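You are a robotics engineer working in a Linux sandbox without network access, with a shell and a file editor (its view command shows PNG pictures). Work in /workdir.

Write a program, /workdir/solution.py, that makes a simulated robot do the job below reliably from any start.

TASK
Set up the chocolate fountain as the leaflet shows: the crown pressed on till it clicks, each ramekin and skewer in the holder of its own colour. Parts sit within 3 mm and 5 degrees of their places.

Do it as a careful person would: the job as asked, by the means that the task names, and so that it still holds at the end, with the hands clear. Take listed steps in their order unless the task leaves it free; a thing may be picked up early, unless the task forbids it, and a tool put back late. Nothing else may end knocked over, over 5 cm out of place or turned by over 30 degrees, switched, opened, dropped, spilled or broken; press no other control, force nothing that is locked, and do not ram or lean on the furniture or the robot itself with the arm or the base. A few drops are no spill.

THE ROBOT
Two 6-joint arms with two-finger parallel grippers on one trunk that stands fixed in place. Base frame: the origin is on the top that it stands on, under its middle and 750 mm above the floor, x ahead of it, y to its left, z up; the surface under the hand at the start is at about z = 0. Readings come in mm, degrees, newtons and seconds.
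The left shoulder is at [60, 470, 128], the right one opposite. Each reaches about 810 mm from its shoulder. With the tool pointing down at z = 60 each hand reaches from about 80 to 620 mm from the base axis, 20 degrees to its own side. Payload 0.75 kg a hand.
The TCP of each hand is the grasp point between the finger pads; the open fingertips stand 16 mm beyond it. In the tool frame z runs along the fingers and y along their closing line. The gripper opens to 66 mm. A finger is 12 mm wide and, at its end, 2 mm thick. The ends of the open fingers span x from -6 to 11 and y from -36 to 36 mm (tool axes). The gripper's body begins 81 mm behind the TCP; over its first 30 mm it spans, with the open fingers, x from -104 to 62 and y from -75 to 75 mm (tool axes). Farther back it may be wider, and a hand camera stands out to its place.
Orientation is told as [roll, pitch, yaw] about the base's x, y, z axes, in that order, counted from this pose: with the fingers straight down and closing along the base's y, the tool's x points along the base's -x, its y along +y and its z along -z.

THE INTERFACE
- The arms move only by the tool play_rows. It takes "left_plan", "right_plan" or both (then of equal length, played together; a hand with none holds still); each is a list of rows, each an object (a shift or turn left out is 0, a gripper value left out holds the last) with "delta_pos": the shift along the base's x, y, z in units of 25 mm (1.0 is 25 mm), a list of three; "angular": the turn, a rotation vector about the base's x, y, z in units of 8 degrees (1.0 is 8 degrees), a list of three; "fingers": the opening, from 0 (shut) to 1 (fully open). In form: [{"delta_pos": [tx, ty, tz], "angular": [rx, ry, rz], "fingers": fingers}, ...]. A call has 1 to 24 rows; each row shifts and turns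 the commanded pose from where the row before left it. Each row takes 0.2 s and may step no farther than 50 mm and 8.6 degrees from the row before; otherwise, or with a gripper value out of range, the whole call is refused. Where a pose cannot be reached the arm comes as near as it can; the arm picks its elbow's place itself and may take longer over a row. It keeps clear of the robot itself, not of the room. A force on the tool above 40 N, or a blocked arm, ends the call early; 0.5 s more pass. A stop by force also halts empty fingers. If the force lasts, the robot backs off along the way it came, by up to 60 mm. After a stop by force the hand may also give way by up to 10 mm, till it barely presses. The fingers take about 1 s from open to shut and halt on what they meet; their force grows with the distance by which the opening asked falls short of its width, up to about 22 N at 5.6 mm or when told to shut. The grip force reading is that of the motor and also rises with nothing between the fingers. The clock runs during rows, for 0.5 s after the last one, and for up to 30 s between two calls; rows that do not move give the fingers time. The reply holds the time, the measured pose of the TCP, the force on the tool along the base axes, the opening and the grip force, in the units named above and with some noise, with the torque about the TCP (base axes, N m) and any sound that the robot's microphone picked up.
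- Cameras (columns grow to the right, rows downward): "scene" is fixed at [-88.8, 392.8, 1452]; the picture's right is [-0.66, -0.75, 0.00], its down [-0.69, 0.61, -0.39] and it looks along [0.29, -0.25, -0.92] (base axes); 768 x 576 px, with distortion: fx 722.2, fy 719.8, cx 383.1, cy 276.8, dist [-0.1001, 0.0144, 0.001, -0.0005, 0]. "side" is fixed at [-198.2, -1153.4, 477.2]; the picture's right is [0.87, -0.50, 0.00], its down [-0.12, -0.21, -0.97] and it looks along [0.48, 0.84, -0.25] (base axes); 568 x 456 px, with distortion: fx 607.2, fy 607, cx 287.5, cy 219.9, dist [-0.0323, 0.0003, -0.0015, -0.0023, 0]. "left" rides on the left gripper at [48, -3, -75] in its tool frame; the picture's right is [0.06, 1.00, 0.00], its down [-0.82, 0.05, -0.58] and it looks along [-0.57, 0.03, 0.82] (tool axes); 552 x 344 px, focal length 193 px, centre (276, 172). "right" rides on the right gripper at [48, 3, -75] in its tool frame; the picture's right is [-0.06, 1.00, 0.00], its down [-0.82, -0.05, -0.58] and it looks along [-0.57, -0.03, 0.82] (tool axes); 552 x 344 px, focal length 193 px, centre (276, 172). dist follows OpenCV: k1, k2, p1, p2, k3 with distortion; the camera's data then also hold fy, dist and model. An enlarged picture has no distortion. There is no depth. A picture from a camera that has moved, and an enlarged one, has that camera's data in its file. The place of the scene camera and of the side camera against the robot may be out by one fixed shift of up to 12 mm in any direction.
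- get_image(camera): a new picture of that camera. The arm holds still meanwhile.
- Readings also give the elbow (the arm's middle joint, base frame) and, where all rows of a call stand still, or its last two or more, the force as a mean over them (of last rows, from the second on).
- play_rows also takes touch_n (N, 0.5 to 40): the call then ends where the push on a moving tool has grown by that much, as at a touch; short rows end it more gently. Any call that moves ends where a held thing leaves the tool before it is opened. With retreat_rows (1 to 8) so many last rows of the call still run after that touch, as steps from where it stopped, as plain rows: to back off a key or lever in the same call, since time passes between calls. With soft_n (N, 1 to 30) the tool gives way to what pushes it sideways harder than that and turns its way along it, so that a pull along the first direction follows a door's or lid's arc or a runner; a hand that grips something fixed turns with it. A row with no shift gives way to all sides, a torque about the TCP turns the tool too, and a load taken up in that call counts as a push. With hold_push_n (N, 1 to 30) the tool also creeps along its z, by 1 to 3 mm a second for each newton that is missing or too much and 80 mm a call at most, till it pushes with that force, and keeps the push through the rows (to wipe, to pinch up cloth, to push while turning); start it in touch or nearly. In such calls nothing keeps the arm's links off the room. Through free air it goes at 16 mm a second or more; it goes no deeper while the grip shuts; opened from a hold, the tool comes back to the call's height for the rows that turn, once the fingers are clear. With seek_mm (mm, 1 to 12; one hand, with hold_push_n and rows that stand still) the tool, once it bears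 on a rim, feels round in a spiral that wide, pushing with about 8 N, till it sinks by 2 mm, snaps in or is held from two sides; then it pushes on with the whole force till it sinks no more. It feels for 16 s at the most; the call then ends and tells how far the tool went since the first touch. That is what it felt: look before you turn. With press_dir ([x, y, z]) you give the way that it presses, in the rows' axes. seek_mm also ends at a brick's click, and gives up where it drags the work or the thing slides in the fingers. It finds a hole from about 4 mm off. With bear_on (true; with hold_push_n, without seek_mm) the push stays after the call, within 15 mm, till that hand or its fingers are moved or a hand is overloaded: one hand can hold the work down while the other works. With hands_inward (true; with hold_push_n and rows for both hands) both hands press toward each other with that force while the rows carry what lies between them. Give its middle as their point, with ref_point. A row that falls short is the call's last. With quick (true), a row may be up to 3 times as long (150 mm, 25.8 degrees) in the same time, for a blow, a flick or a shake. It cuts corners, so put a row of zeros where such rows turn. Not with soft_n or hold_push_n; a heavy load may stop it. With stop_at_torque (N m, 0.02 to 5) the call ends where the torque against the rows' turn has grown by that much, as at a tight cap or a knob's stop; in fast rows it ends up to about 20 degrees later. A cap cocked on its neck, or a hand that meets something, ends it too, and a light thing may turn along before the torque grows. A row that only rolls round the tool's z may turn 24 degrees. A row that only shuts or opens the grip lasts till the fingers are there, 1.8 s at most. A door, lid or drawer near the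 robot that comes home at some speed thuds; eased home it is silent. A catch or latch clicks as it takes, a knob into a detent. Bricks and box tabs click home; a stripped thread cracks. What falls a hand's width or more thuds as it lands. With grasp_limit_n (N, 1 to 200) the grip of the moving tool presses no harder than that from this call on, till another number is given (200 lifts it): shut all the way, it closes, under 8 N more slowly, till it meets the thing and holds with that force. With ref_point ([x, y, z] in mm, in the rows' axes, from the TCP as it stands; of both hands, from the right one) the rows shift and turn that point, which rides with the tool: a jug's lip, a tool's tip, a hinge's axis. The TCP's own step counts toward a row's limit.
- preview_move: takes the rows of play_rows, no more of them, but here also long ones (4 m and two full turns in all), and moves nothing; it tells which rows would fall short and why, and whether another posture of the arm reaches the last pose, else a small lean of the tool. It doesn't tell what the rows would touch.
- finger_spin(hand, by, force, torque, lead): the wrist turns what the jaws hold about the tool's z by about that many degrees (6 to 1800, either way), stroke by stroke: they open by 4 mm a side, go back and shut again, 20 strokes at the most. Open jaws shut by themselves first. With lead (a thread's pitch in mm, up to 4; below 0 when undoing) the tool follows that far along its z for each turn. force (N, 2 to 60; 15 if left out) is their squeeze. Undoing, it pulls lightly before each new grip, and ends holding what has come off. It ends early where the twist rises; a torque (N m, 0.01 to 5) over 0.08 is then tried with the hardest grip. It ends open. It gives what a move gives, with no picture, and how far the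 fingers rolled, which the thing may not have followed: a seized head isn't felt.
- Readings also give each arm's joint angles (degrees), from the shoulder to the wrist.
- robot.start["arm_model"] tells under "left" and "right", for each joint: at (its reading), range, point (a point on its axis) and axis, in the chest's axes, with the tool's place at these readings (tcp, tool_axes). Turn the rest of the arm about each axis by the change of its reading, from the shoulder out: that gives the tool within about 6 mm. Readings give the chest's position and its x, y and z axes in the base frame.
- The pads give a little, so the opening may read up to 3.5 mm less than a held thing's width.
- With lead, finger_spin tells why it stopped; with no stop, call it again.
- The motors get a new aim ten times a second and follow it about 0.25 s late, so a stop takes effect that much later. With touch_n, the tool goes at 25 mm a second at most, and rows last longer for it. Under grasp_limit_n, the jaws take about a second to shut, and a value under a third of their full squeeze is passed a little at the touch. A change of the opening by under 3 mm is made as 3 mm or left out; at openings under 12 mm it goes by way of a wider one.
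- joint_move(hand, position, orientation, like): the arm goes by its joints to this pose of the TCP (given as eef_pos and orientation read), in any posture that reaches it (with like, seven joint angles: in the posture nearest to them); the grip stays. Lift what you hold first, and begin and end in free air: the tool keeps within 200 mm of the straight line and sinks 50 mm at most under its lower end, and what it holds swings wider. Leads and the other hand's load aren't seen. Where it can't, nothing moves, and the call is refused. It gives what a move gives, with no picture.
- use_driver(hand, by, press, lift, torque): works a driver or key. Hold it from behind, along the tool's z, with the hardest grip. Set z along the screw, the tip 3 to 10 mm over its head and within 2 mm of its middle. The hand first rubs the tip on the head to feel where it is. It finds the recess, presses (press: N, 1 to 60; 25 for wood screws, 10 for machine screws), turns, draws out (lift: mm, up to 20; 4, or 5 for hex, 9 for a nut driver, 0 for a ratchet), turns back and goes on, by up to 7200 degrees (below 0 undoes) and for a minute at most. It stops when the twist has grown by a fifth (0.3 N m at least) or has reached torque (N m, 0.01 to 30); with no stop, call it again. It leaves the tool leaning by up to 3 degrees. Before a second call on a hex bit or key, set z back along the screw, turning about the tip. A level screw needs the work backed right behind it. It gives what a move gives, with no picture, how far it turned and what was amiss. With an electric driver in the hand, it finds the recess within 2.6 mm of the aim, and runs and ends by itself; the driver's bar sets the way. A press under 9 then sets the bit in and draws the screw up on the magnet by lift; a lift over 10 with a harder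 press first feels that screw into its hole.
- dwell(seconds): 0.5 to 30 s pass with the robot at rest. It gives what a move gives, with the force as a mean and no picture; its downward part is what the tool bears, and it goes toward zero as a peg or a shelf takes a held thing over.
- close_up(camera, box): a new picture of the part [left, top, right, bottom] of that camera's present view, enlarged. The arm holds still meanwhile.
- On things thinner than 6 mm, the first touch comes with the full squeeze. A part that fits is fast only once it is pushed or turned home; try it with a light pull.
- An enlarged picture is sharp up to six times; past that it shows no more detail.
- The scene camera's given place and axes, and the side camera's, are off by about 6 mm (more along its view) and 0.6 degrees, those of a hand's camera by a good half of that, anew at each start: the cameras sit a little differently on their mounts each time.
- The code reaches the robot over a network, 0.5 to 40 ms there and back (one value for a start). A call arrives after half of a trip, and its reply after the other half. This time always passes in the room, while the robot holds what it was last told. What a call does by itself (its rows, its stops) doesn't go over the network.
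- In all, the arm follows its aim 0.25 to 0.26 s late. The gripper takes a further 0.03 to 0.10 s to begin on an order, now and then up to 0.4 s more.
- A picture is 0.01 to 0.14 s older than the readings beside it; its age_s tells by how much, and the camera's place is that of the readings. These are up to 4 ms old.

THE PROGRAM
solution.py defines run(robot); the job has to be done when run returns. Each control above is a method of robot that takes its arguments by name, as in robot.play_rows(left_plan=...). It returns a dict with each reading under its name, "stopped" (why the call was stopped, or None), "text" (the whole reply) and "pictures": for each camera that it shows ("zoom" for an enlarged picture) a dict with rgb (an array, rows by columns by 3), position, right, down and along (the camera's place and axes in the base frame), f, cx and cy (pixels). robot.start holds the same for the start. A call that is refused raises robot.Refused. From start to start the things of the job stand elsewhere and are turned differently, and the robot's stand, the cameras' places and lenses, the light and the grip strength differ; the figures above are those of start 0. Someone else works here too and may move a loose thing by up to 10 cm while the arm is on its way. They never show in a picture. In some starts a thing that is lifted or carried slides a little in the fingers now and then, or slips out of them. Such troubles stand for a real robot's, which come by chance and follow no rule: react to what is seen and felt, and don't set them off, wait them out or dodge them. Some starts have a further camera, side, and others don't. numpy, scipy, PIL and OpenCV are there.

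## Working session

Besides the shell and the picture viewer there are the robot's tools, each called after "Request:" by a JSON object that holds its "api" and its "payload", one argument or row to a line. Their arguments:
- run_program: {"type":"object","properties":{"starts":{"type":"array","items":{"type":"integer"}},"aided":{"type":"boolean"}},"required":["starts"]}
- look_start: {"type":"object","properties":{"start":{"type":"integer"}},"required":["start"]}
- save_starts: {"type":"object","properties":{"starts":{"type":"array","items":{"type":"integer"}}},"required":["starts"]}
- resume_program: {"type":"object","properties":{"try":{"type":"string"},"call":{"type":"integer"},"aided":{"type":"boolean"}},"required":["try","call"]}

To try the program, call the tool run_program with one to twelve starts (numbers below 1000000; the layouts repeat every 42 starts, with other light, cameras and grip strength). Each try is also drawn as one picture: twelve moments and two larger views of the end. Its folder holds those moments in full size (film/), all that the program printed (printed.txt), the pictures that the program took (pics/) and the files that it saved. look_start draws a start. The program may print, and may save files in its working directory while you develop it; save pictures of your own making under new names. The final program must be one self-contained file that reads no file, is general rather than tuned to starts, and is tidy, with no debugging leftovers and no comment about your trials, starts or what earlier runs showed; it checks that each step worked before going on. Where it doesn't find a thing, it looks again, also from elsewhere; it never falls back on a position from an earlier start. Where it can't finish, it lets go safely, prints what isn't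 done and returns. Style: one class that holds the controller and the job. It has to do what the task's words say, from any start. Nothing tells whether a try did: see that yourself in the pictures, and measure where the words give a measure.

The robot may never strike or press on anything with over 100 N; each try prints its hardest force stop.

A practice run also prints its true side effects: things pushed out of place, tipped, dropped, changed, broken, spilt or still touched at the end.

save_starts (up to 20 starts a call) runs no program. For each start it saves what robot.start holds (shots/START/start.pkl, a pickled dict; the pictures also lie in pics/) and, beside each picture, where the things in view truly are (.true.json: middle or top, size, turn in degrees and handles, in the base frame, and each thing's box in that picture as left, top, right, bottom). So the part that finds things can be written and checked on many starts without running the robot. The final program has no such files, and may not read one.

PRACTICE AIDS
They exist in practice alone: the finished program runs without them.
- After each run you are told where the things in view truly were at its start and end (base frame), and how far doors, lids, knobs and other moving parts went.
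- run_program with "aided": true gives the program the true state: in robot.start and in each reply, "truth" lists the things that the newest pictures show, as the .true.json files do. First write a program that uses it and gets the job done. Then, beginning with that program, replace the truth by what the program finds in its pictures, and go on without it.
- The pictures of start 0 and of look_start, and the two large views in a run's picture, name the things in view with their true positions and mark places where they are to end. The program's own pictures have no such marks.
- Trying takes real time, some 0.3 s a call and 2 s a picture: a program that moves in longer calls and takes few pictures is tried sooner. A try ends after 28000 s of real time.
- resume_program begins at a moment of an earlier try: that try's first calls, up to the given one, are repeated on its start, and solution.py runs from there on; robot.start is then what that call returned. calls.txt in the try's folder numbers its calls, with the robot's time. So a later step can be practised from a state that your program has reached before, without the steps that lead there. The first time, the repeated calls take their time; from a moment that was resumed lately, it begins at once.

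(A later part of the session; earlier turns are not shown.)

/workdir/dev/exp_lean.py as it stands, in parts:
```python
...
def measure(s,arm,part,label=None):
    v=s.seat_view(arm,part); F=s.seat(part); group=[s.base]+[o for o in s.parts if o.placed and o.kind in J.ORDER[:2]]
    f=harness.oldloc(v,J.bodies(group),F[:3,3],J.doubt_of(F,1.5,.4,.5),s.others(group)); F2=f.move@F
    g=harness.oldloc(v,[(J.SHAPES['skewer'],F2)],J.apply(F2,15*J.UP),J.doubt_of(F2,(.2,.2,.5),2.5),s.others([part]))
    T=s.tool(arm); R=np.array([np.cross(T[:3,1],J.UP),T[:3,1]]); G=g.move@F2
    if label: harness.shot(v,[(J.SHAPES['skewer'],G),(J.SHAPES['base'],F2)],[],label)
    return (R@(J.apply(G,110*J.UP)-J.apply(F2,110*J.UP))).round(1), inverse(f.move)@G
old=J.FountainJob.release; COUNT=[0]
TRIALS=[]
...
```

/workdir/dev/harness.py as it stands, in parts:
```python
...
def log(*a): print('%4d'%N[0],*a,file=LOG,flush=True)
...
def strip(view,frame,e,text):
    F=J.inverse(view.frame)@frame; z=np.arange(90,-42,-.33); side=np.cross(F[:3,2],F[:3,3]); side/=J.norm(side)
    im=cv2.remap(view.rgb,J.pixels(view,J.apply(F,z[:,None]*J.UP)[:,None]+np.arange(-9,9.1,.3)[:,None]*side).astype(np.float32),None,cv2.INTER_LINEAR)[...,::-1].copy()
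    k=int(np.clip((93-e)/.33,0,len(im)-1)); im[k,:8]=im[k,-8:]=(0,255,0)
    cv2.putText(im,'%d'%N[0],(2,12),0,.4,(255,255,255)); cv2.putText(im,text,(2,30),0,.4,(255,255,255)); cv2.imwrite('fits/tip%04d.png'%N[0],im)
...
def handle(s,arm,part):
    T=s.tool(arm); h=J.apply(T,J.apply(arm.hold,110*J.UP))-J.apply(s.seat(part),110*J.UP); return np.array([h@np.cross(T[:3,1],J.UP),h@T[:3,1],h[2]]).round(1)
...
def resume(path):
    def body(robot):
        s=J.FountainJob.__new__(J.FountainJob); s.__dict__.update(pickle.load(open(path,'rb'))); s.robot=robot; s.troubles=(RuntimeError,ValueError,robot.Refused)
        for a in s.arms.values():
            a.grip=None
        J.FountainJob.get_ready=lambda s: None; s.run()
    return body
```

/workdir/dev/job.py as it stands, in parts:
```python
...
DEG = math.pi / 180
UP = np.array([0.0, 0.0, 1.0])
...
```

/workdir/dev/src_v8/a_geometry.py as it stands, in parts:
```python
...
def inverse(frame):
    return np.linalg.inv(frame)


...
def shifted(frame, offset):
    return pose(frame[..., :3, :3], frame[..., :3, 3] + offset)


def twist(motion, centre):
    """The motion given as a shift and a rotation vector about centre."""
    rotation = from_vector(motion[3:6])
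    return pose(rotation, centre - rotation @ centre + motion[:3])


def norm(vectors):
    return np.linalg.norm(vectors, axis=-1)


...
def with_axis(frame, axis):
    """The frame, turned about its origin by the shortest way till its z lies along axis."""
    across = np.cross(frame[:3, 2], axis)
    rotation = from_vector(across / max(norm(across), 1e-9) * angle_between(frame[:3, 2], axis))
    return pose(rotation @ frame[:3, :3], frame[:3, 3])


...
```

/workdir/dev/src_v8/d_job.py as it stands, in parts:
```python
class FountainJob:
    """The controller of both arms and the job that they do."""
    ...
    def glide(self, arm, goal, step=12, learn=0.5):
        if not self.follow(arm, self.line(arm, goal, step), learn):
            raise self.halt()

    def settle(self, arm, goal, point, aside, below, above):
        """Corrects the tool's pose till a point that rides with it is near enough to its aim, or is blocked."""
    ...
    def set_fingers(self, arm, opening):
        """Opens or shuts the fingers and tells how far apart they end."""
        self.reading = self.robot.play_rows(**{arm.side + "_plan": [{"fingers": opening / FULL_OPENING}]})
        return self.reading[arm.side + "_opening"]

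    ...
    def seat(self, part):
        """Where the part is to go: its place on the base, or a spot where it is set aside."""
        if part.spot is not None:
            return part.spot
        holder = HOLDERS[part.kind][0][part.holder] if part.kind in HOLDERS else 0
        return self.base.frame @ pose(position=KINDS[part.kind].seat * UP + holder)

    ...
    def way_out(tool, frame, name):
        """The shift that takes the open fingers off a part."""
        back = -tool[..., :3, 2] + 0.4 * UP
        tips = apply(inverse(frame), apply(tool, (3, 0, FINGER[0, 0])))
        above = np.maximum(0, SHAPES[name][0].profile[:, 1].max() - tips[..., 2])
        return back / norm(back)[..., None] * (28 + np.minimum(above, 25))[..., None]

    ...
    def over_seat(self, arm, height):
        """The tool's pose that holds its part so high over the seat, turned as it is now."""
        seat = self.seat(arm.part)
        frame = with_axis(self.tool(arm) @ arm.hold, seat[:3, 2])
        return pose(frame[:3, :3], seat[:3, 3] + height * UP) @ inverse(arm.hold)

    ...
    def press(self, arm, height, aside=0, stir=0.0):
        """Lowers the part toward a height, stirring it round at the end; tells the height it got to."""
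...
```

```bash
cd /workdir/dev; grep "TRIAL\|TROUBLE\|STOP\|Error" ../runs/050_start161/log.txt
```

```text
  52   TRIAL right (0, 0.7, 2.8, -1.5, 3) (11.6, 3.5) read [3.9 0.5 0.4] held 11.6 open [ 2.6 -3.4] 4.3
  64   TRIAL right (180, 0.7, 2.8, -1.5, 3) (11.6, 3.7) read [-2.2  0.1 -0.2] held 11.6 open [-6.8  0.1] 6.8
  74   TRIAL right (0, 0, 2.8, -1.5, 3) (11.6, 3.5) read [ 3.8  0.1 -0.3] held 11.6 open [5.2 0.1] 5.2
  84   TRIAL right (180, 0, 2.8, -1.5, 3) (11.6, 3.9) read [-2.1  0.2 -0.2] held 11.6 open [-5.9 -0.8] 6.0
  94   TRIAL right (0, 0.7, 2.8, -1.5, 1.5) (11.6, 3.3) read [ 3.1 -0.2 -0.8] held 11.6 open [ 4.2 -0.5] 4.2
 104   TRIAL right (180, 0.7, 2.8, -1.5, 1.5) (11.6, 3.7) read [-1.3  0.2  0.3] held 11.6 open [-5.5  1.3] 5.7
 114   TRIAL right (90, 1, 2.5, -1.5, 3) (11.6, 4.3) read [0.7 2.5 0.1] held 11.6 open [2.5 4.6] 5.2
 125   TRIAL right (270, 1, 2.5, -1.5, 3) (11.6, 3.6) read [-0.1 -2.6  0. ] held 11.6 open [ 5.7 -0.6] 5.7
 136   TRIAL right (0, 0.7, 2.8, -1.5, 3) (11.6, 4.2) read [ 4.1  0.2 -1. ] held 11.6 open [3.5 1. ] 3.6
 148   TRIAL right (180, 0.7, 2.8, -1.5, 3) (11.6, 3.6) read [-2.7 -0.   0.2] held 11.6 open [-3.5 -1.1] 3.7
 212   TRIAL left (0, 0.7, 2.8, -1.5, 3) (11.6, 3.8) read [ 2.7  0.6 -0.6] held 11.6 open [6.1 1.2] 6.2
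 226   TRIAL left (180, 0.7, 2.8, -1.5, 3) (11.6, 3.9) read [-2.7  0.3 -0.1] held 11.6 open [-4.2  0.4] 4.2
 241   TRIAL left (0, 0, 2.8, -1.5, 3) (11.6, 3.6) read [ 3.5 -0.4 -0.3] held 11.6 open [3.7 4. ] 5.4
 252   TRIAL left (180, 0, 2.8, -1.5, 3) (11.6, 3.6) read [-1.5  0.   0.3] held 11.6 open [-4.7  3. ] 5.6
 265   TRIAL left (0, 0.7, 2.8, -1.5, 1.5) (11.6, 3.2) read [ 3.2 -0.3 -0.6] held 11.6 open [5.1 0.5] 5.1
 280   TRIAL left (180, 0.7, 2.8, -1.5, 1.5) (11.6, 3.2) read [-2.4 -0.2  0.2] held 11.6 open [-3.6  1.7] 4.0
 294   TRIAL left (90, 1, 2.5, -1.5, 3) (11.6, 3.7) read [ 0.7  1.9 -0.4] held 11.6 open [-1.7  6.2] 6.4
 306   TRIAL left (270, 1, 2.5, -1.5, 3) (11.6, 3.6) read [ 0.6 -2.3  1.3] held 11.6 open [5.2 0.1] 5.2
 321   TRIAL left (0, 0.7, 2.8, -1.5, 3) (11.6, 3.8) read [ 4.9 -0.9 -0.2] held 11.6 open [6.2 1.1] 6.3
 331   TRIAL left (180, 0.7, 2.8, -1.5, 3) (11.6, 4.1) read [-1.7 -0.1 -0.1] held 11.6 open [-5.2  3.3] 6.2
    if COUNT[0]==2: raise KeyError
KeyError
```

```bash
cd /workdir/dev && python - <<'E'
s=open('exp_lean.py').read()
i=s.index('old=J.FountainJob.release')
s=s[:i]+'''oldph=J.FountainJob.press_home; old=J.FountainJob.release; TRIALS=[]
J.FountainJob.press_home=lambda s,arm: None if arm.part.kind=='skewer' and arm.part.spot is None else oldph(s,arm)
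J.OVERHANG=9
def release(s,arm):
    part=arm.part
    if part.kind!='skewer' or part.spot is not None: return old(s,arm)
    home=s.over_seat(arm,0)
    for n in range(4):
        sign,ease,offset=TRIALS[0]; TRIALS.append(TRIALS.pop(0))
        if n:
            y=home[:3,1]; G=J.with_axis(s.seat(part),G[:3,2]-y*(y@G[:3,2]))
            s.settle(arm,G@inverse(s.seat(part))@home,J.PADS,.8,1,1)
            arm.opening=s.set_fingers(arm,0); arm.part=part; arm.hold=inverse(s.tool(arm))@G
            s.glide(arm,s.over_seat(arm,5),step=3)
        side=sign*s.tool(arm)[:3,1]
        s.press(arm,3,2.5*side); s.press(arm,-2,3*side); goal=shifted(s.over_seat(arm,0),offset*side)
        if ease: s.ease(arm)
        h=harness.handle(s,arm,part); part.frame=s.tool(arm)@arm.hold
        arm.part,arm.opening=None,14; w=s.set_fingers(arm,14); h1=harness.handle(s,arm,part)
        s.settle(arm,goal,J.PADS,.6,2,2); h2=harness.handle(s,arm,part)
        arm.opening=26; s.set_fingers(arm,26)
        b,G=measure(s,arm,part,'open')
        log('  TRIAL',arm.side,n,(sign,ease,offset),w,'read',h,h1,h2,'open',b,'top %.1f'%(1.18*J.norm(b)))
    tool=s.tool(arm); s.glide(arm,J.shifted(tool,s.way_out(tool,part.frame,part.kind)),step=8)
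J.FountainJob.release=release
'''
open('exp_lean.py','w').write(s)
E
cat > ../solution.py <<'E'
import os; os.environ['OPENBLAS_NUM_THREADS']='1'
import sys, itertools; sys.path.insert(0,'/workdir/dev')
import harness, exp_lean
exp_lean.TRIALS+=[(1,0,3.3),(-1,0,3.3),(1,1,3.3),(-1,1,3.3),(-1,0,3.3)]
def run(robot): harness.run(robot, harness.resume(open('/workdir/dev/resume.txt').read().strip()))
E
ls ../runs/049_start164/state_0*; grep -a "INSTALL skewer" ../runs/049_start164/log.txt | head -2
```

```text
../runs/049_start164/state_0072.pkl
../runs/049_start164/state_0095.pkl
../runs/049_start164/state_0119.pkl
../runs/049_start164/state_0143.pkl
../runs/049_start164/state_0170.pkl
../runs/049_start164/state_0198.pkl
../runs/049_start164/state_0233.pkl
../runs/049_start164/state_0271.pkl
../runs/049_start164/state_0299.pkl
../runs/049_start164/state_0329.pkl
../runs/049_start164/state_0357.pkl
../runs/049_start164/state_0406.pkl
../runs/049_start164/state_0425.pkl
../runs/049_start164/state_0462.pkl
../runs/049_start164/state_0515.pkl
../runs/049_start164/state_0535.pkl
../runs/049_start164/state_0569.pkl
../runs/049_start164/state_0589.pkl
../runs/049_start164/state_0640.pkl
../runs/049_start164/state_0659.pkl
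../runs/049_start164/state_0693.pkl
../runs/049_start164/state_0713.pkl
../runs/049_start164/state_0732.pkl
../runs/049_start164/state_0754.pkl
../runs/049_start164/state_0775.pkl
../runs/049_start164/state_0798.pkl
 357 INSTALL skewer [ 455.3 -230.4   24. ] t3.0 649s
 406 INSTALL skewer [438.7 148.4  24. ] t3.7 718s
```

Request:
{"api": "resume_program", "payload": {
  "try": "043_start161",
  "call": 371
}}

```text
start 161: the program ran to its end; ended at 1106 s after 509 calls; force stops 0; side effects: none; picture: runs/051_start161/film.png
truly, at the start (base frame, mm): fountain base middle [397.0, 21.0, 54.0], turned -90.0 degrees; fountain basin middle [456.0, 258.0, 32.0], turned -90.0 degrees; auger middle [497.0, 393.0, 95.0], turned -90.0 degrees; fountain tower middle [433.0, -154.0, 77.0], turned 3.0 degrees; large tier middle [278.0, 386.0, 27.0], turned -92.0 degrees; medium tier middle [305.0, 233.0, 25.0], turned -90.0 degrees; small tier middle [544.0, -431.0, 18.0], turned -104.0 degrees; strawberry ramekin middle [255.0, -189.0, 34.0], turned 143.0 degrees; sponge ramekin middle [198.0, -339.0, 27.0], turned -82.0 degrees; marshmallow ramekin middle [331.0, -296.0, 34.0], turned -126.0 degrees; dipping skewer middle [505.0, -194.0, 88.0], turned -90.0 degrees; dipping skewer middle [502.0, -352.0, 88.0], turned -90.0 degrees; dipping skewer middle [502.0, -274.0, 88.0], turned -90.0 degrees; dipping skewer middle [505.0, -158.0, 88.0], turned -90.0 degrees; dipping skewer middle [506.0, -312.0, 88.0], turned -90.0 degrees; dipping skewer middle [505.0, -236.0, 88.0], turned -90.0 degrees
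truly, at the end (base frame, mm): fountain base middle [397.0, 21.0, 54.0], turned -90.0 degrees; fountain basin middle [398.0, 21.0, 98.0], turned -110.0 degrees; auger middle [397.0, 21.0, 153.0], turned -128.0 degrees; fountain tower middle [398.0, 20.0, 147.0], turned 91.0 degrees; large tier middle [399.0, 20.0, 136.0], turned -110.0 degrees; medium tier middle [398.0, 20.0, 165.0], turned -82.0 degrees; small tier middle [398.0, 20.0, 191.0], turned -42.0 degrees; strawberry ramekin middle [322.0, 93.0, 46.0], turned 133.0 degrees; sponge ramekin middle [292.0, 21.0, 46.0], turned 64.0 degrees; marshmallow ramekin middle [322.0, -52.0, 46.0], turned -95.0 degrees; dipping skewer middle [404.0, 141.0, 88.0], turned 23.0 degrees; dipping skewer middle [447.0, 133.0, 88.0], turned 45.0 degrees; dipping skewer middle [486.0, 107.0, 88.0], turned 45.0 degrees; dipping skewer middle [482.0, -66.0, 88.0], turned -135.0 degrees; dipping skewer middle [451.0, -88.0, 88.0], turned -78.0 degrees; dipping skewer middle [408.0, -98.0, 88.0], turned -68.0 degrees
The fountain is set up.
```

```bash
cd /workdir/dev; grep "TRIAL\|TROUBLE\|STOP\|Error\|LEAN" ../runs/051_start161/log.txt
```

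```text
  37   TRIAL right 0 (1, 0, 3.3) 13.9 read [ 0.6  1.7 -0. ] [ 0.6  1.1 -0.1] [ 0.3  3.1 -0.2] open [-3.   2.4] top 4.5
  49   TRIAL right 1 (-1, 0, 3.3) 13.9 read [ 0.8 -0.3 -0.1] [ 0.5 -0.7  0.1] [-0.2 -3.8  1. ] open [-3.3 -3. ] top 5.3
  59   TRIAL right 2 (1, 1, 3.3) 13.9 read [ 1.1  1.7 -0.1] [1.1 1.5 0. ] [-0.5  3.3  0.8] open [-4.1  1.1] top 5.0
  73   TRIAL right 3 (-1, 1, 3.3) 13.9 read [ 0.3 -0.5 -0.3] [ 0.3 -0.7 -0.1] [-0.4 -3.  -0.4] open [-6.  -2.5] top 7.7
  75   LEAN set_down right holder 3 try 2 True 0.73 [-2.5 -6.5] top 6.9 tool [-6.1 -3.3]
 132   TRIAL left 0 (-1, 0, 3.3) 14.2 read [ 0.9 -1.4  0.7] [ 1.  -2.2 -1.5] [ 0.7 -3.7  0.4] open [-6.6 -0.8] top 7.8
 144   TRIAL left 1 (1, 0, 3.3) 13.9 read [ 1.3  1.1 -0.2] [ 1.5  1.1 -0.1] [0.2 3.1 0.9] open [-2.1  3.2] top 4.5
 154   TRIAL left 2 (-1, 0, 3.3) 13.9 read [ 0.2 -1.2 -0.4] [ 0.4 -3.  -2. ] [ 0.3 -2.8  1.3] open [-3.4  4.7] top 6.8
 168   TRIAL left 3 (1, 1, 3.3) 13.9 read [ 1.8  1.6 -0.5] [ 2.1  1.8 -0.5] [-0.1  3.6 -0.1] open [-0.5  4.1] top 4.9
 170   LEAN set_down left holder 2 try 1 True 0.75 [2.9 4.1] top 5.0 tool [-0.4  5. ]
 206   TRIAL right 0 (-1, 1, 3.3) 13.9 read [ 0.9 -0.3  1.9] [ 1.3 -0.7  2. ] [ 0.4 -3.1  1. ] open [-0.6 -3.3] top 4.0
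 217   TRIAL right 1 (-1, 0, 3.3) 13.9 read [ 0.5 -0.9 -0.2] [ 0.6 -1.1 -0.3] [ 0.2 -3.2 -0.7] open [-3.7 -2.9] top 5.5
 228   TRIAL right 2 (1, 0, 3.3) 13.9 read [ 0.5  1.6 -0. ] [-0.3  1.3  0.1] [-0.3  3.7  0.2] open [4.5 2. ] top 5.8
 239   TRIAL right 3 (-1, 0, 3.3) 13.9 read [ 0.2 -1.  -0.1] [ 0.2 -1.1  0.1] [ 0.  -2.7  1.3] open [ 2.2 -2.7] top 4.1
 241   LEAN set_down right holder 4 try 1 True 0.72 [ 3.7 -0.9] top 3.8 tool [ 2.2 -3.1]
 297   TRIAL left 0 (1, 1, 3.3) 13.5 read [ 0.2  0.1 -1.3] [ 0.2  0.6 -1.4] [0.1 3.1 0.8] open [-5.3  4.3] top 8.1
 314   TRIAL left 1 (-1, 1, 3.3) 13.9 read [ 1.  -2.1 -0.5] [ 0.9 -2.3 -0.6] [ 0.1 -3.2  1.1] open [-6.  2.] top 7.5
 325   TRIAL left 2 (-1, 0, 3.3) 13.9 read [ 0.5 -1.5  0. ] [ 0.4 -4.2 -1.1] [ 0.1 -2.9 -1.3] open [-2.8 -3.7] top 5.5
 333   TRIAL left 3 (1, 0, 3.3) 13.9 read [0.1 0.7 0.6] [ 0.2  3.3 -1.4] [ 0.2  3.3 -1.4] open [-5.  3.] top 6.9
 335   LEAN set_down left holder 1 try 1 True 0.74 [-2.3  6.5] top 6.9 tool [-5.9  3.5]
 371   TRIAL right 0 (-1, 0, 3.3) 13.9 read [ 0.6 -0.1 -0.5] [ 0.6  0.3 -0.4] [ 0.2 -3.8 -0.1] open [-1.1 -3.1] top 3.9
 389   TRIAL right 1 (1, 1, 3.3) 13.9 read [ 1.4  1.1 -0.2] [ 1.5  1.5 -0. ] [ 0.6  3.4 -0.2] open [0.8 2.7] top 3.3
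 402   TRIAL right 2 (-1, 1, 3.3) 13.9 read [-0.3 -1.2 -0.5] [-0.6 -1.5 -0.6] [ 0.1 -3.2  0.3] open [ 3.8 -4.3] top 6.8
 411   TRIAL right 3 (-1, 0, 3.3) 13.9 read [ 0.9 -1.6 -0.2] [ 0.7 -1.1 -0.2] [-0.4 -3.1  0.2] open [ 3.  -1.8] top 4.1
 413   LEAN set_down right holder 5 try 1 True 0.72 [4.2 1. ] top 4.3 tool [ 3.4 -2.6]
 466   TRIAL left 0 (1, 0, 3.3) 13.9 read [-0.1  0.4 -0.1] [ 0.1  0.3 -0.1] [-0.4  3.4  0.4] open [-0.9  3.6] top 4.4
 477   TRIAL left 1 (-1, 0, 3.3) 13.9 read [ 1.1 -2.  -0.3] [ 0.2 -3.9 -1.5] [-0.4 -3.4 -0.3] open [ 2.5 -1.9] top 3.7
 489   TRIAL left 2 (1, 1, 3.3) 13.9 read [ 0.7 -0.3  0.5] [0.7 0.3 0.5] [0.3 3.4 0.1] open [1.1 4.3] top 5.2
 503   TRIAL left 3 (-1, 1, 3.3) 13.9 read [ 1.1 -1.8  0.2] [ 1.1 -1.9  0.1] [-0.4 -3.1  1. ] open [-4.4 -1.2] top 5.4
 505   LEAN set_down left holder 0 try 1 True 0.74 [-4.6  2. ] top 5.1 tool [-4.9 -1.4]
 509   LEAN review_skewers scene holder 3 try 2 True 0.84 [-5.2 -7.5] top 9.1 
 509   LEAN review_skewers scene holder 2 try 1 True 0.79 [4.  5.5] top 6.8 
 509   LEAN review_skewers scene holder 4 try 1 True 0.82 [5.4 0.3] top 5.4 
 509   LEAN review_skewers scene holder 1 try 1 True 0.82 [-3.   7.6] top 8.1 
 509   LEAN review_skewers scene holder 5 try 1 True 0.78 [4.2 1. ] top 4.3 
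 509   LEAN review_skewers scene holder 0 try 1 True 0.86 [-4.6  1.4] top 4.8 
```

```bash
cd /workdir/dev && python - <<'E'
s=open('exp_lean.py').read()
s=s.replace("sign,ease,offset=TRIALS[0]","tilt,shift,z=TRIALS[0]")
i=s.index("        side=sign*s.tool"); j=s.index("        b,G=measure(s,arm,part,'open')")
s=s[:i]+'''        upright,seat=s.over_seat(arm,0),s.seat(part); side=np.cross(upright[:3,1],UP)
        leaning=twist(np.r_[shift*side,tilt*DEG*np.cross(UP,side)],seat[:3,3])@upright
        s.settle(arm,shifted(leaning,4*UP),arm.hold[:3,3],.4,1.5,1.5)
        s.glide(arm,shifted(leaning,z*UP),step=3,learn=0); s.ease(arm)
        h=harness.handle(s,arm,part); part.frame=s.tool(arm)@arm.hold
        T=s.tool(arm); t=(np.array([side,T[:3,1]])@(part.frame-seat)[:3,3]).round(1)
        arm.part,arm.opening=None,26; s.set_fingers(arm,26)
'''+s[j:]
s=s.replace("(sign,ease,offset),w,'read',h,h1,h2,","(tilt,shift,z),'read',h,'tip',t,")
open('exp_lean.py','w').write(s)
E
cat > ../solution.py <<'E'
import os; os.environ['OPENBLAS_NUM_THREADS']='1'
import sys, itertools; sys.path.insert(0,'/workdir/dev')
import harness, exp_lean
exp_lean.TRIALS+=[(0,0,-1.5),(0,0,1.5),(.8,.3,1.5),(0,0,-1.5),(0,0,1.5),(-.8,-.3,1.5),(.8,.3,-1.5)]
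def run(robot): harness.run(robot, harness.resume(open('/workdir/dev/resume.txt').read().strip()))
E
```

```text
(no output)
```

Request:
{"api": "resume_program", "payload": {
  "try": "043_start161",
  "call": 371
}}

```text
start 161: the program ran to its end; ended at 1072 s after 495 calls; force stops 0; side effects: none; picture: runs/052_start161/film.png
truly, at the start (base frame, mm): fountain base middle [397.0, 21.0, 54.0], turned -90.0 degrees; fountain basin middle [456.0, 258.0, 32.0], turned -90.0 degrees; auger middle [497.0, 393.0, 95.0], turned -90.0 degrees; fountain tower middle [433.0, -154.0, 77.0], turned 3.0 degrees; large tier middle [278.0, 386.0, 27.0], turned -92.0 degrees; medium tier middle [305.0, 233.0, 25.0], turned -90.0 degrees; small tier middle [544.0, -431.0, 18.0], turned -104.0 degrees; strawberry ramekin middle [255.0, -189.0, 34.0], turned 143.0 degrees; sponge ramekin middle [198.0, -339.0, 27.0], turned -82.0 degrees; marshmallow ramekin middle [331.0, -296.0, 34.0], turned -126.0 degrees; dipping skewer middle [505.0, -194.0, 88.0], turned -90.0 degrees; dipping skewer middle [502.0, -352.0, 88.0], turned -90.0 degrees; dipping skewer middle [502.0, -274.0, 88.0], turned -90.0 degrees; dipping skewer middle [505.0, -158.0, 88.0], turned -90.0 degrees; dipping skewer middle [506.0, -312.0, 88.0], turned -90.0 degrees; dipping skewer middle [505.0, -236.0, 88.0], turned -90.0 degrees
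truly, at the end (base frame, mm): fountain base middle [397.0, 21.0, 54.0], turned -90.0 degrees; fountain basin middle [398.0, 21.0, 98.0], turned -110.0 degrees; auger middle [397.0, 20.0, 153.0], turned -128.0 degrees; fountain tower middle [398.0, 20.0, 147.0], turned 91.0 degrees; large tier middle [399.0, 20.0, 136.0], turned -110.0 degrees; medium tier middle [398.0, 20.0, 165.0], turned -82.0 degrees; small tier middle [398.0, 20.0, 191.0], turned -42.0 degrees; strawberry ramekin middle [322.0, 93.0, 46.0], turned 133.0 degrees; sponge ramekin middle [292.0, 21.0, 46.0], turned 64.0 degrees; marshmallow ramekin middle [322.0, -52.0, 46.0], turned -95.0 degrees; dipping skewer middle [408.0, 140.0, 88.0], turned 10.0 degrees; dipping skewer middle [445.0, 131.0, 88.0], turned 45.0 degrees; dipping skewer middle [485.0, 107.0, 88.0], turned 25.0 degrees; dipping skewer middle [480.0, -62.0, 88.0], turned -121.0 degrees; dipping skewer middle [449.0, -87.0, 88.0], turned -78.0 degrees; dipping skewer middle [405.0, -101.0, 88.0], turned -67.0 degrees
The fountain is set up.
```

```bash
cd /workdir/dev; grep "TRIAL\|TROUBLE\|STOP\|Error\|LEAN" ../runs/052_start161/log.txt
```

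```text
  40   TRIAL right 0 (0, 0, -1.5) read [-0.6  0.5 -0.4] tip [-0.7  0.5] open [-0.7  5. ] top 6.0
  58   TRIAL right 1 (0, 0, 1.5) read [0.8 0.  3.4] tip [1.5 0.1] open [ 3.1 -1.8] top 4.2
  69   TRIAL right 2 (0.8, 0.3, 1.5) read [ 1.4 -0.3  2.7] tip [-0.2  0.4] open [ 2.4 -2. ] top 3.7
  77   TRIAL right 3 (0, 0, -1.5) read [ 0.2 -0.4  0.1] tip [ 0.2 -0.3] open [-1.1  5. ] top 6.0
  79   LEAN set_down right holder 3 try 2 True 0.79 [-6.3  0.9] top 6.4 tool [-3.2  5.5]
 132   TRIAL left 0 (0, 0, 1.5) read [-0.  -0.1  1.9] tip [-0.4 -0.1] open [-2.6  1.2] top 3.4
 142   TRIAL left 1 (-0.8, -0.3, 1.5) read [-2.2 -0.4  0.7] tip [-0.3 -0.2] open [-3.3  0.7] top 4.0
 155   TRIAL left 2 (0.8, 0.3, -1.5) read [ 1.9  0.1 -0.5] tip [1.  0.3] open [1.5 3.4] top 4.4
 163   TRIAL left 3 (0, 0, -1.5) read [0.3 0.5 0.2] tip [1.1 0.4] open [-1.3  4.9] top 6.0
 165   LEAN set_down left holder 2 try 1 True 0.81 [2.6 5.5] top 6.1 tool [-1.5  5.9]
 202   TRIAL right 0 (0, 0, 1.5) read [-0.  -0.4  2.7] tip [-0.1 -0.3] open [-3.  -2.3] top 4.5
 211   TRIAL right 1 (0.8, 0.3, 1.5) read [2.1 0.3 1.8] tip [0.6 0.5] open [ 2.5 -2.4] top 4.1
 219   TRIAL right 2 (0, 0, -1.5) read [ 0.2 -0.   0.3] tip [ 0.6 -0.2] open [-5.8  1.5] top 7.1
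 232   TRIAL right 3 (0, 0, 1.5) read [0.4 0.1 1.9] tip [0.6 0.1] open [1.5 0. ] top 1.8
 234   LEAN set_down right holder 4 try 1 True 0.69 [1.4 1.3] top 1.9 tool [1.9 0. ]
 287   TRIAL left 0 (-0.8, -0.3, 1.5) read [-1.6 -0.3  2.9] tip [ 0.3 -0.2] open [-7.7  1. ] top 9.2
 300   TRIAL left 1 (0.8, 0.3, -1.5) read [ 2.2 -0.7 -0.2] tip [ 1.1 -0.4] open [ 4.2 -2.5] top 5.8
 307   TRIAL left 2 (0, 0, -1.5) read [0.6 0.2 0.9] tip [ 0.7 -0. ] open [-0.3  2.2] top 2.6
 322   TRIAL left 3 (0, 0, 1.5) read [ 0.2 -0.3  1.5] tip [0.9 0.4] open [-1.6  2.2] top 3.2
 324   LEAN set_down left holder 1 try 1 True 0.77 [-6.   2.5] top 6.5 tool [-6.2 -1.8]
 366   TRIAL right 0 (0.8, 0.3, 1.5) read [2.  0.4 1.7] tip [0.6 0.7] open [ 1.9 -0.9] top 2.5
 378   TRIAL right 1 (0, 0, -1.5) read [0.4 0.  0.3] tip [0.4 0.4] open [-0.6  0.3] top 0.8
 387   TRIAL right 2 (0, 0, 1.5) read [0.2 0.6 2.1] tip [0.3 0.8] open [4.  1.5] top 5.0
 400   TRIAL right 3 (-0.8, -0.3, 1.5) read [-1.7  0.8  3.2] tip [-0.   0.5] open [-3.9 -0.5] top 4.6
 402   LEAN set_down right holder 5 try 1 True 0.75 [-1.8 -3.9] top 4.3 tool [-4.1 -1.1]
 456   TRIAL left 0 (0.8, 0.3, -1.5) read [ 2.2 -0.4  0.5] tip [ 1.1 -0.3] open [ 0.1 -4.5] top 5.3
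 467   TRIAL left 1 (0, 0, -1.5) read [ 0.8 -0.4  1.5] tip [ 1.1 -0.6] open [1.5 4.3] top 5.4
 480   TRIAL left 2 (0, 0, 1.5) read [-0.1  0.1  0. ] tip [-0.1 -0.1] open [3.5 2.2] top 4.9
 489   TRIAL left 3 (0.8, 0.3, 1.5) read [ 1.9 -0.3  0.6] tip [ 0.5 -0.4] open [2.8 1.9] top 4.0
 491   LEAN set_down left holder 0 try 1 True 0.80 [ 4.4 -0.7] top 4.4 tool [3.8 2.3]
 495   LEAN review_skewers scene holder 3 try 2 True 0.84 [-7.8  0.7] top 7.8 
 495   LEAN review_skewers scene holder 2 try 1 True 0.80 [3.3 5.5] top 6.4 
 495   LEAN review_skewers scene holder 4 try 1 True 0.80 [1. 1.] top 1.4 
 495   LEAN review_skewers scene holder 1 try 1 True 0.83 [-7.2  2.6] top 7.6 
 495   LEAN review_skewers scene holder 5 try 1 True 0.85 [-2.3 -4.2] top 4.7 
 495   LEAN review_skewers scene holder 0 try 1 True 0.82 [ 4.5 -1.5] top 4.7 
```

```bash
cd /workdir/dev; ls; wc -l src/*.py; cat mk.sh; cat wrapper.py; cat ../solution.py
```

```text
__pycache__
a.png
b.png
bundle.py
calib.pkl
common.py
dbg.py
drops_off.txt
e1.py
e19.py
e2.py
e20.py
e21.py
e22.py
e23.py
e24.py
e3.py
e4.py
ed.py
exp_lean.py
gates.py
gates2.py
gates3.py
harness.py
job.py
l.sh
last.py
lib.py
m.png
m.py
m0.png
m1.png
m2.png
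missdata.py
mk.sh
models0.py
mont.py
mouths.py
o1.txt
o2.txt
plot.py
probe.npz
probe.py
rec.py
replay.py
resume.txt
s.sh
sag.npy
skewers.pkl
slips.py
solution_025.py
src
src_v1
src_v2
src_v3
src_v4
src_v5
src_v6
src_v7
src_v8
t1.py
t10.py
t11.py
t12.py
t13.py
t14.py
t15.py
t16.py
t17.py
t18.py
t19.py
t2.py
t20.py
t21.py
t22.py
t23.py
t24.py
t25.py
t26.py
t27.py
t28.py
t29.py
t3.py
t30.py
t31.py
t32.py
t33.py
t34.py
t35.py
t36.py
t37.py
t38.py
t39.py
t4.py
t40.py
t41.py
t42.py
t43.py
t44.py
t45.py
t46.py
t47.py
t5.py
t6.py
t7.py
t8.py
t9.py
tipdata.py
tipdet.py
tipeval.py
tips.py
tm.sh
vis.py
wrapper.py
   278 src/a_geometry.py
   376 src/b_vision.py
   104 src/c_kinds.py
  1429 src/d_job.py
  2187 total
#!/bin/sh
cd /workdir/dev; cat src/a_geometry.py src/b_vision.py src/c_kinds.py src/d_job.py > job.py; python -c "import job"
import os; os.environ['OPENBLAS_NUM_THREADS']='1'
import sys; sys.path.insert(0,'/workdir/dev')
from harness import run
import os; os.environ['OPENBLAS_NUM_THREADS']='1'
import sys, itertools; sys.path.insert(0,'/workdir/dev')
import harness, exp_lean
exp_lean.TRIALS+=[(0,0,-1.5),(0,0,1.5),(.8,.3,1.5),(0,0,-1.5),(0,0,1.5),(-.8,-.3,1.5),(.8,.3,-1.5)]
def run(robot): harness.run(robot, harness.resume(open('/workdir/dev/resume.txt').read().strip()))
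```

```bash
cd /workdir/dev; grep -n "    def \|^class \|^def " src/d_job.py
```

```text
1:class FountainJob:
4:    def __init__(self, robot):
18:    def new_arm(self, side):
28:    def read_tool(self, side):
32:    def read_joints(self, side, tool=None):
37:    def joints(self, arm):
40:    def tool(self, arm):
43:    def play(self, arm, targets):
66:    def halt(self):
69:    def swing(self, arm, joints):
83:    def follow(self, arm, path, learn=0.5):
97:    def line(self, arm, goal, step):
110:    def glide(self, arm, goal, step=12, learn=0.5):
114:    def settle(self, arm, goal, point, aside, below, above):
132:    def ease(self, arm):
136:    def set_fingers(self, arm, opening):
143:    def spheres(self, arm, joints, opening, load=None):
156:    def floor(self, points, margin=0):
161:    def room_gap(self, points):
174:    def clearance(self, arm, joints, opening, load=None, ignore=(), close=()):
192:    def other(self, arm):
195:    def waypoints(self, arm, start, goal):
210:    def route(self, arm, start, goal):
216:        def is_clear(path):
241:    def travel(self, arm, goal):
261:    def approach(self, arm, tool, offset):
265:    def park(self, arm):
271:    def park_both(self):
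277:    def take_view(self, camera, points, margin):
305:    def mask_fingers(self, arm, view):
313:    def mask_arms(self, view):
321:    def others(self, things):
325:    def fit_part(self, view, part, frame, shift, tilt):
337:    def look_at(self, camera, part, shift, tilt, view=None, least=FOUND):
348:    def check_grip(self, arm):
352:    def look_in_hand(self, arm, view=None):
374:    def view_shaft(self, arm, height):
382:    def sight_tip(self, arm):
403:    def check_entered(self, arm):
410:    def lookout(self, arm, target, aside=0, lean=0, roll=0, beyond=0, nearest=320):
419:    def looks(self, places, margin):
433:    def find_base(self):
447:    def calibrate(self):
471:    def seen_by(self, arm):
474:    def adjust(self, rough):
479:        def errors(values):
499:    def register_scene(self):
518:    def resting_poses(name, tilt, place):
526:    def height_over(self, points, part):
533:    def rested(self, part, frame, view):
544:    def on_table(self, points):
551:    def is_free(self, part, frame):
567:    def newness(self, part, frame):
574:    def is_genuine(self, part, fit):
589:    def fit_upright(self, part, tiles):
598:    def fit_lying(self, part, view, spot):
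610:    def oddities(self, tiles):
629:    def novelties(self, part):
642:    def accept(self, parts, fits, least):
651:    def search_spots(self, parts, camera, spots, doubtful=()):
663:    def search(self, parts, tiles):
670:    def look_closer(self, camera, part, frame, shift, tilt):
674:    def match_ends(self, part, fit):
682:    def note(self, part, fit):
695:    def match_colours(self):
706:    def rate_rack(self, view, rack):
708:        def fit_rack(frame):
721:    def find_rack(self, tiles):
747:    def add_part(self, name):
752:    def survey(self):
768:    def glance(self):
780:    def find_again(self, part):
797:    def lose(part):
801:    def review(self, parts):
803:        def is_missing(fit):
815:    def review_base(self):
829:    def review_skewers(self):
843:    def held(self):
846:    def seat(self, part):
853:    def lift_for(self, part, grip):
858:    def hold_for(self, part, grip, lean):
867:    def wide_enough(part):
873:    def way_out(tool, frame, name):
880:    def stances(self, arm, part, grip, hold, frame, rise, spins):
904:    def best_stance(self, arm, part, grip, hold, frame, rise, near=None):
917:    def plan(self, part, goal, rise, arms=None, grip=None):
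934:    def spare_poses(self, part):
957:    def plan_relay(self, part, limit):
972:    def plan_passing(self, part):
988:    def aim_at(self, arm, part, plan, tool):
1016:    def close_in(self, arm, part, plan):
1036:    def lift(self, arm, height):
1054:    def fetch(self, part):
1073:    def meeting(self):
1077:    def hand_over(self, giver):
1105:    def align(self, arm, part, view, point):
1118:    def seat_view(self, arm, part):
1123:    def look_at_seat(self, arm, height):
1131:    def over_seat(self, arm, height):
1137:    def height(self, arm):
1141:    def press(self, arm, height, aside=0, stir=0.0):
1152:    def descend(self, arm, height):
1159:    def pass_gate(self, arm, height, level, aside):
1175:    def press_home(self, arm):
1190:    def place(self, arm):
1213:    def set_down(self, arm):
1234:    def straighten(self, part):
1247:    def release(self, arm):
1256:    def overhang(self, part, frame):
1260:    def measure_lean(self, view, part):
1269:    def is_in_seat(self, part):
1274:    def check_seated(self, part):
1285:    def back_off(self, arm):
1302:    def set_aside(self, arm):
1319:    def recover(self, part):
1343:    def review_all(self):
1352:    def attempt(self, step, *arguments):
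1363:    def get_ready(self):
1373:    def install(self, part):
1396:    def finish(self):
1403:    def run(self):
1428:def run(robot):
```

```bash
cd /workdir/dev; sed -n 1,142p src/d_job.py
```

```text
class FountainJob:
    """The controller of both arms and the job that they do."""

    def __init__(self, robot):
        self.robot = robot
        self.troubles = (RuntimeError, ValueError, robot.Refused)
        self.reading = robot.start
        self.overview = robot.start["pictures"]["scene"]
        self.scene_fix = np.eye(4)
        self.arms = {side: self.new_arm(side) for side in SHOULDERS}
        self.base = self.rack = None
        self.fixtures, self.parts, self.sightings, self.sockets = [], [], [], []
        self.holder_colours, self.last_glance = {}, None
        self.clicked = False
        self.stance, self.failed_stances, self.least_gap = None, [], GAPS[0]
        self.last_trouble = "it would not stay in place"

    def new_arm(self, side):
        picture = self.robot.start["pictures"][side]
        mount = inverse(self.read_tool(side)) @ camera_pose(picture)
        return Record(side=side, command=self.read_tool(side), adrift=True, way=np.zeros(6), bias=np.zeros(6),
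                      offsets=np.zeros(6), shoulder=np.array(SHOULDERS[side]), home=np.array(SHOULDERS[side]),
                      picture=picture, told_mount=mount, mount=mount, lens=1.0,
                      opening=FULL_OPENING, part=None, grip=None, hold=None, sighted=False, parked=False)

    # ------------------------------------------------------------ moving

    def read_tool(self, side):
        rotation = Rotation.from_euler("xyz", self.reading[side + "_orientation"], degrees=True).as_matrix()
        return pose(rotation @ DOWNWARD, self.reading[side + "_eef_pos"])

    def read_joints(self, side, tool=None):
        told = np.radians(self.reading[side + "_joint angles"])[[0, 1, 3, 4, 5, 6]] * JOINT_SIGNS[side]
        joints = solve(SHOULDERS[side], self.read_tool(side) if tool is None else tool, told)
        return joints if abs(joints - told).max() < 2 * DEG else told

    def joints(self, arm):
        return self.read_joints(arm.side) + arm.offsets

    def tool(self, arm):
        return chain(arm.shoulder, self.joints(arm))[0]

    def play(self, arm, targets):
        """Sends the poses as rows.  False if the robot stopped short: its command is then known only roughly."""
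        rows = []
        for target in targets:
            shift = target[:3, 3] - arm.command[:3, 3]
            rotation = to_vector(target[:3, :3] @ arm.command[:3, :3].T) / DEG
            count = max(1, math.ceil(max(norm(shift) / 49, norm(rotation) / 8.5)))
            rows += [{"delta_pos": (shift / count / 25).tolist(), "angular": (rotation / count / 8).tolist(),
                      "fingers": 0.0 if arm.part else arm.opening / FULL_OPENING}] * count
            arm.command = target
        for first in range(0, len(rows), 24):
            self.reading = self.robot.play_rows(**{arm.side + "_plan": rows[first:first + 24]})
            if arm.part and arm.part.kind == "crown":
                self.clicked |= any(sound in str(self.reading.get("heard")) for sound in ("snap", "click"))
            if self.reading["stopped"]:
                arm.command, arm.way, arm.adrift = self.read_tool(arm.side), np.zeros(6), True
                return False
            if any(key.startswith(arm.side + " hand out of reach") for key in self.reading):
                joints, arm.adrift = self.read_joints(arm.side), True
                arm.command = chain(SHOULDERS[arm.side], joints + arm.bias + lag(joints, arm.way))[0]
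                return False
        return True

    def halt(self):
        return RuntimeError("the arm was stopped: " + (self.reading["stopped"] or "it can't reach there"))

    def swing(self, arm, joints):
        """Goes by the joints, which alone takes the wrist through its straight posture and sets the command anew."""
        arm.way, arm.parked = np.sign(joints - self.joints(arm)), False
        told = joints - arm.offsets + arm.bias + lag(joints, arm.way)
        tool = chain(SHOULDERS[arm.side], told)[0]
        self.reading = self.robot.joint_move(
            hand=arm.side, position=tool[:3, 3].tolist(),
            orientation=Rotation.from_matrix(tool[:3, :3] @ DOWNWARD).as_euler("xyz", degrees=True).tolist(),
            like=np.insert(told * JOINT_SIGNS[arm.side] / DEG, 2, 0).tolist())
        arm.adrift = bool(self.reading["stopped"])
        arm.command = self.read_tool(arm.side) if arm.adrift else tool
        if arm.adrift:
            raise self.halt()

    def follow(self, arm, path, learn=0.5):
        """Moves through the joint angles, leading each joint by its lag, and learns from what is left."""
        passed, moved, commands = self.joints(arm), np.zeros(6, bool), []
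        arm.way, arm.parked = 0.6 * arm.way, False
        for joints in path:
            moving = abs(joints - passed) > LEAST_STEP
            arm.way = np.where(moving, np.sign(joints - passed), arm.way)
            passed, moved = np.where(moving, joints, passed), moved | moving
            commands.append(passed - arm.offsets + arm.bias + lag(passed, arm.way))
        through = self.play(arm, chain(SHOULDERS[arm.side], np.array(commands + commands[-1:]))[0])
        if through:
            arm.bias = np.clip(arm.bias + learn * moved * (passed - self.joints(arm)), -2 * DEG, 2 * DEG)
        return through

    def line(self, arm, goal, step):
        """Joint angles along the straight way of the tool to the goal."""
        start, joints = self.tool(arm), self.joints(arm)
        shift, rotation = goal[:3, 3] - start[:3, 3], to_vector(goal[:3, :3] @ start[:3, :3].T)
        count, path = math.ceil(max(norm(shift) / step, norm(rotation) / (5 * DEG), 1)), []
        for share in np.arange(1, count + 1) / count:
            joints = solve(arm.shoulder, pose(from_vector(share * rotation) @ start[:3, :3],
                                              start[:3, 3] + share * shift), joints)
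            path.append(joints)
        if np.isnan(path).any():
            raise RuntimeError("out of reach")
        return path

    def glide(self, arm, goal, step=12, learn=0.5):
        if not self.follow(arm, self.line(arm, goal, step), learn):
            raise self.halt()

    def settle(self, arm, goal, point, aside, below, above):
        """Corrects the tool's pose till a point that rides with it is near enough to its aim, or is blocked."""
        bias, last = arm.bias, np.inf
        for _ in range(6):
            tool = self.tool(arm)
            error = apply(tool, point) - apply(goal, point)
            level = -below <= error[2] <= above
            if level and norm(error[:2]) <= aside and norm(to_vector(tool[:3, :3] @ goal[:3, :3].T)) < DEG:
                return
            if error[2] > max(above + 3, last - 1) or abs(arm.bias - bias).max() > DEG:
                arm.bias = bias
                self.ease(arm)
                return
            last = error[2]
            self.follow(arm, self.line(arm, shifted(goal, UP * (error[2] - 0.3) * level), 4))
            if self.reading["stopped"]:
                raise self.halt()

    def ease(self, arm):
        """Takes the push out of an arm that bears on something."""
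        self.follow(arm, [self.joints(arm)], learn=0)

    def set_fingers(self, arm, opening):
        """Opens or shuts the fingers and tells how far apart they end."""
        self.reading = self.robot.play_rows(**{arm.side + "_plan": [{"fingers": opening / FULL_OPENING}]})
        return self.reading[arm.side + "_opening"]

    # ------------------------------------------------------------ keeping clear
```

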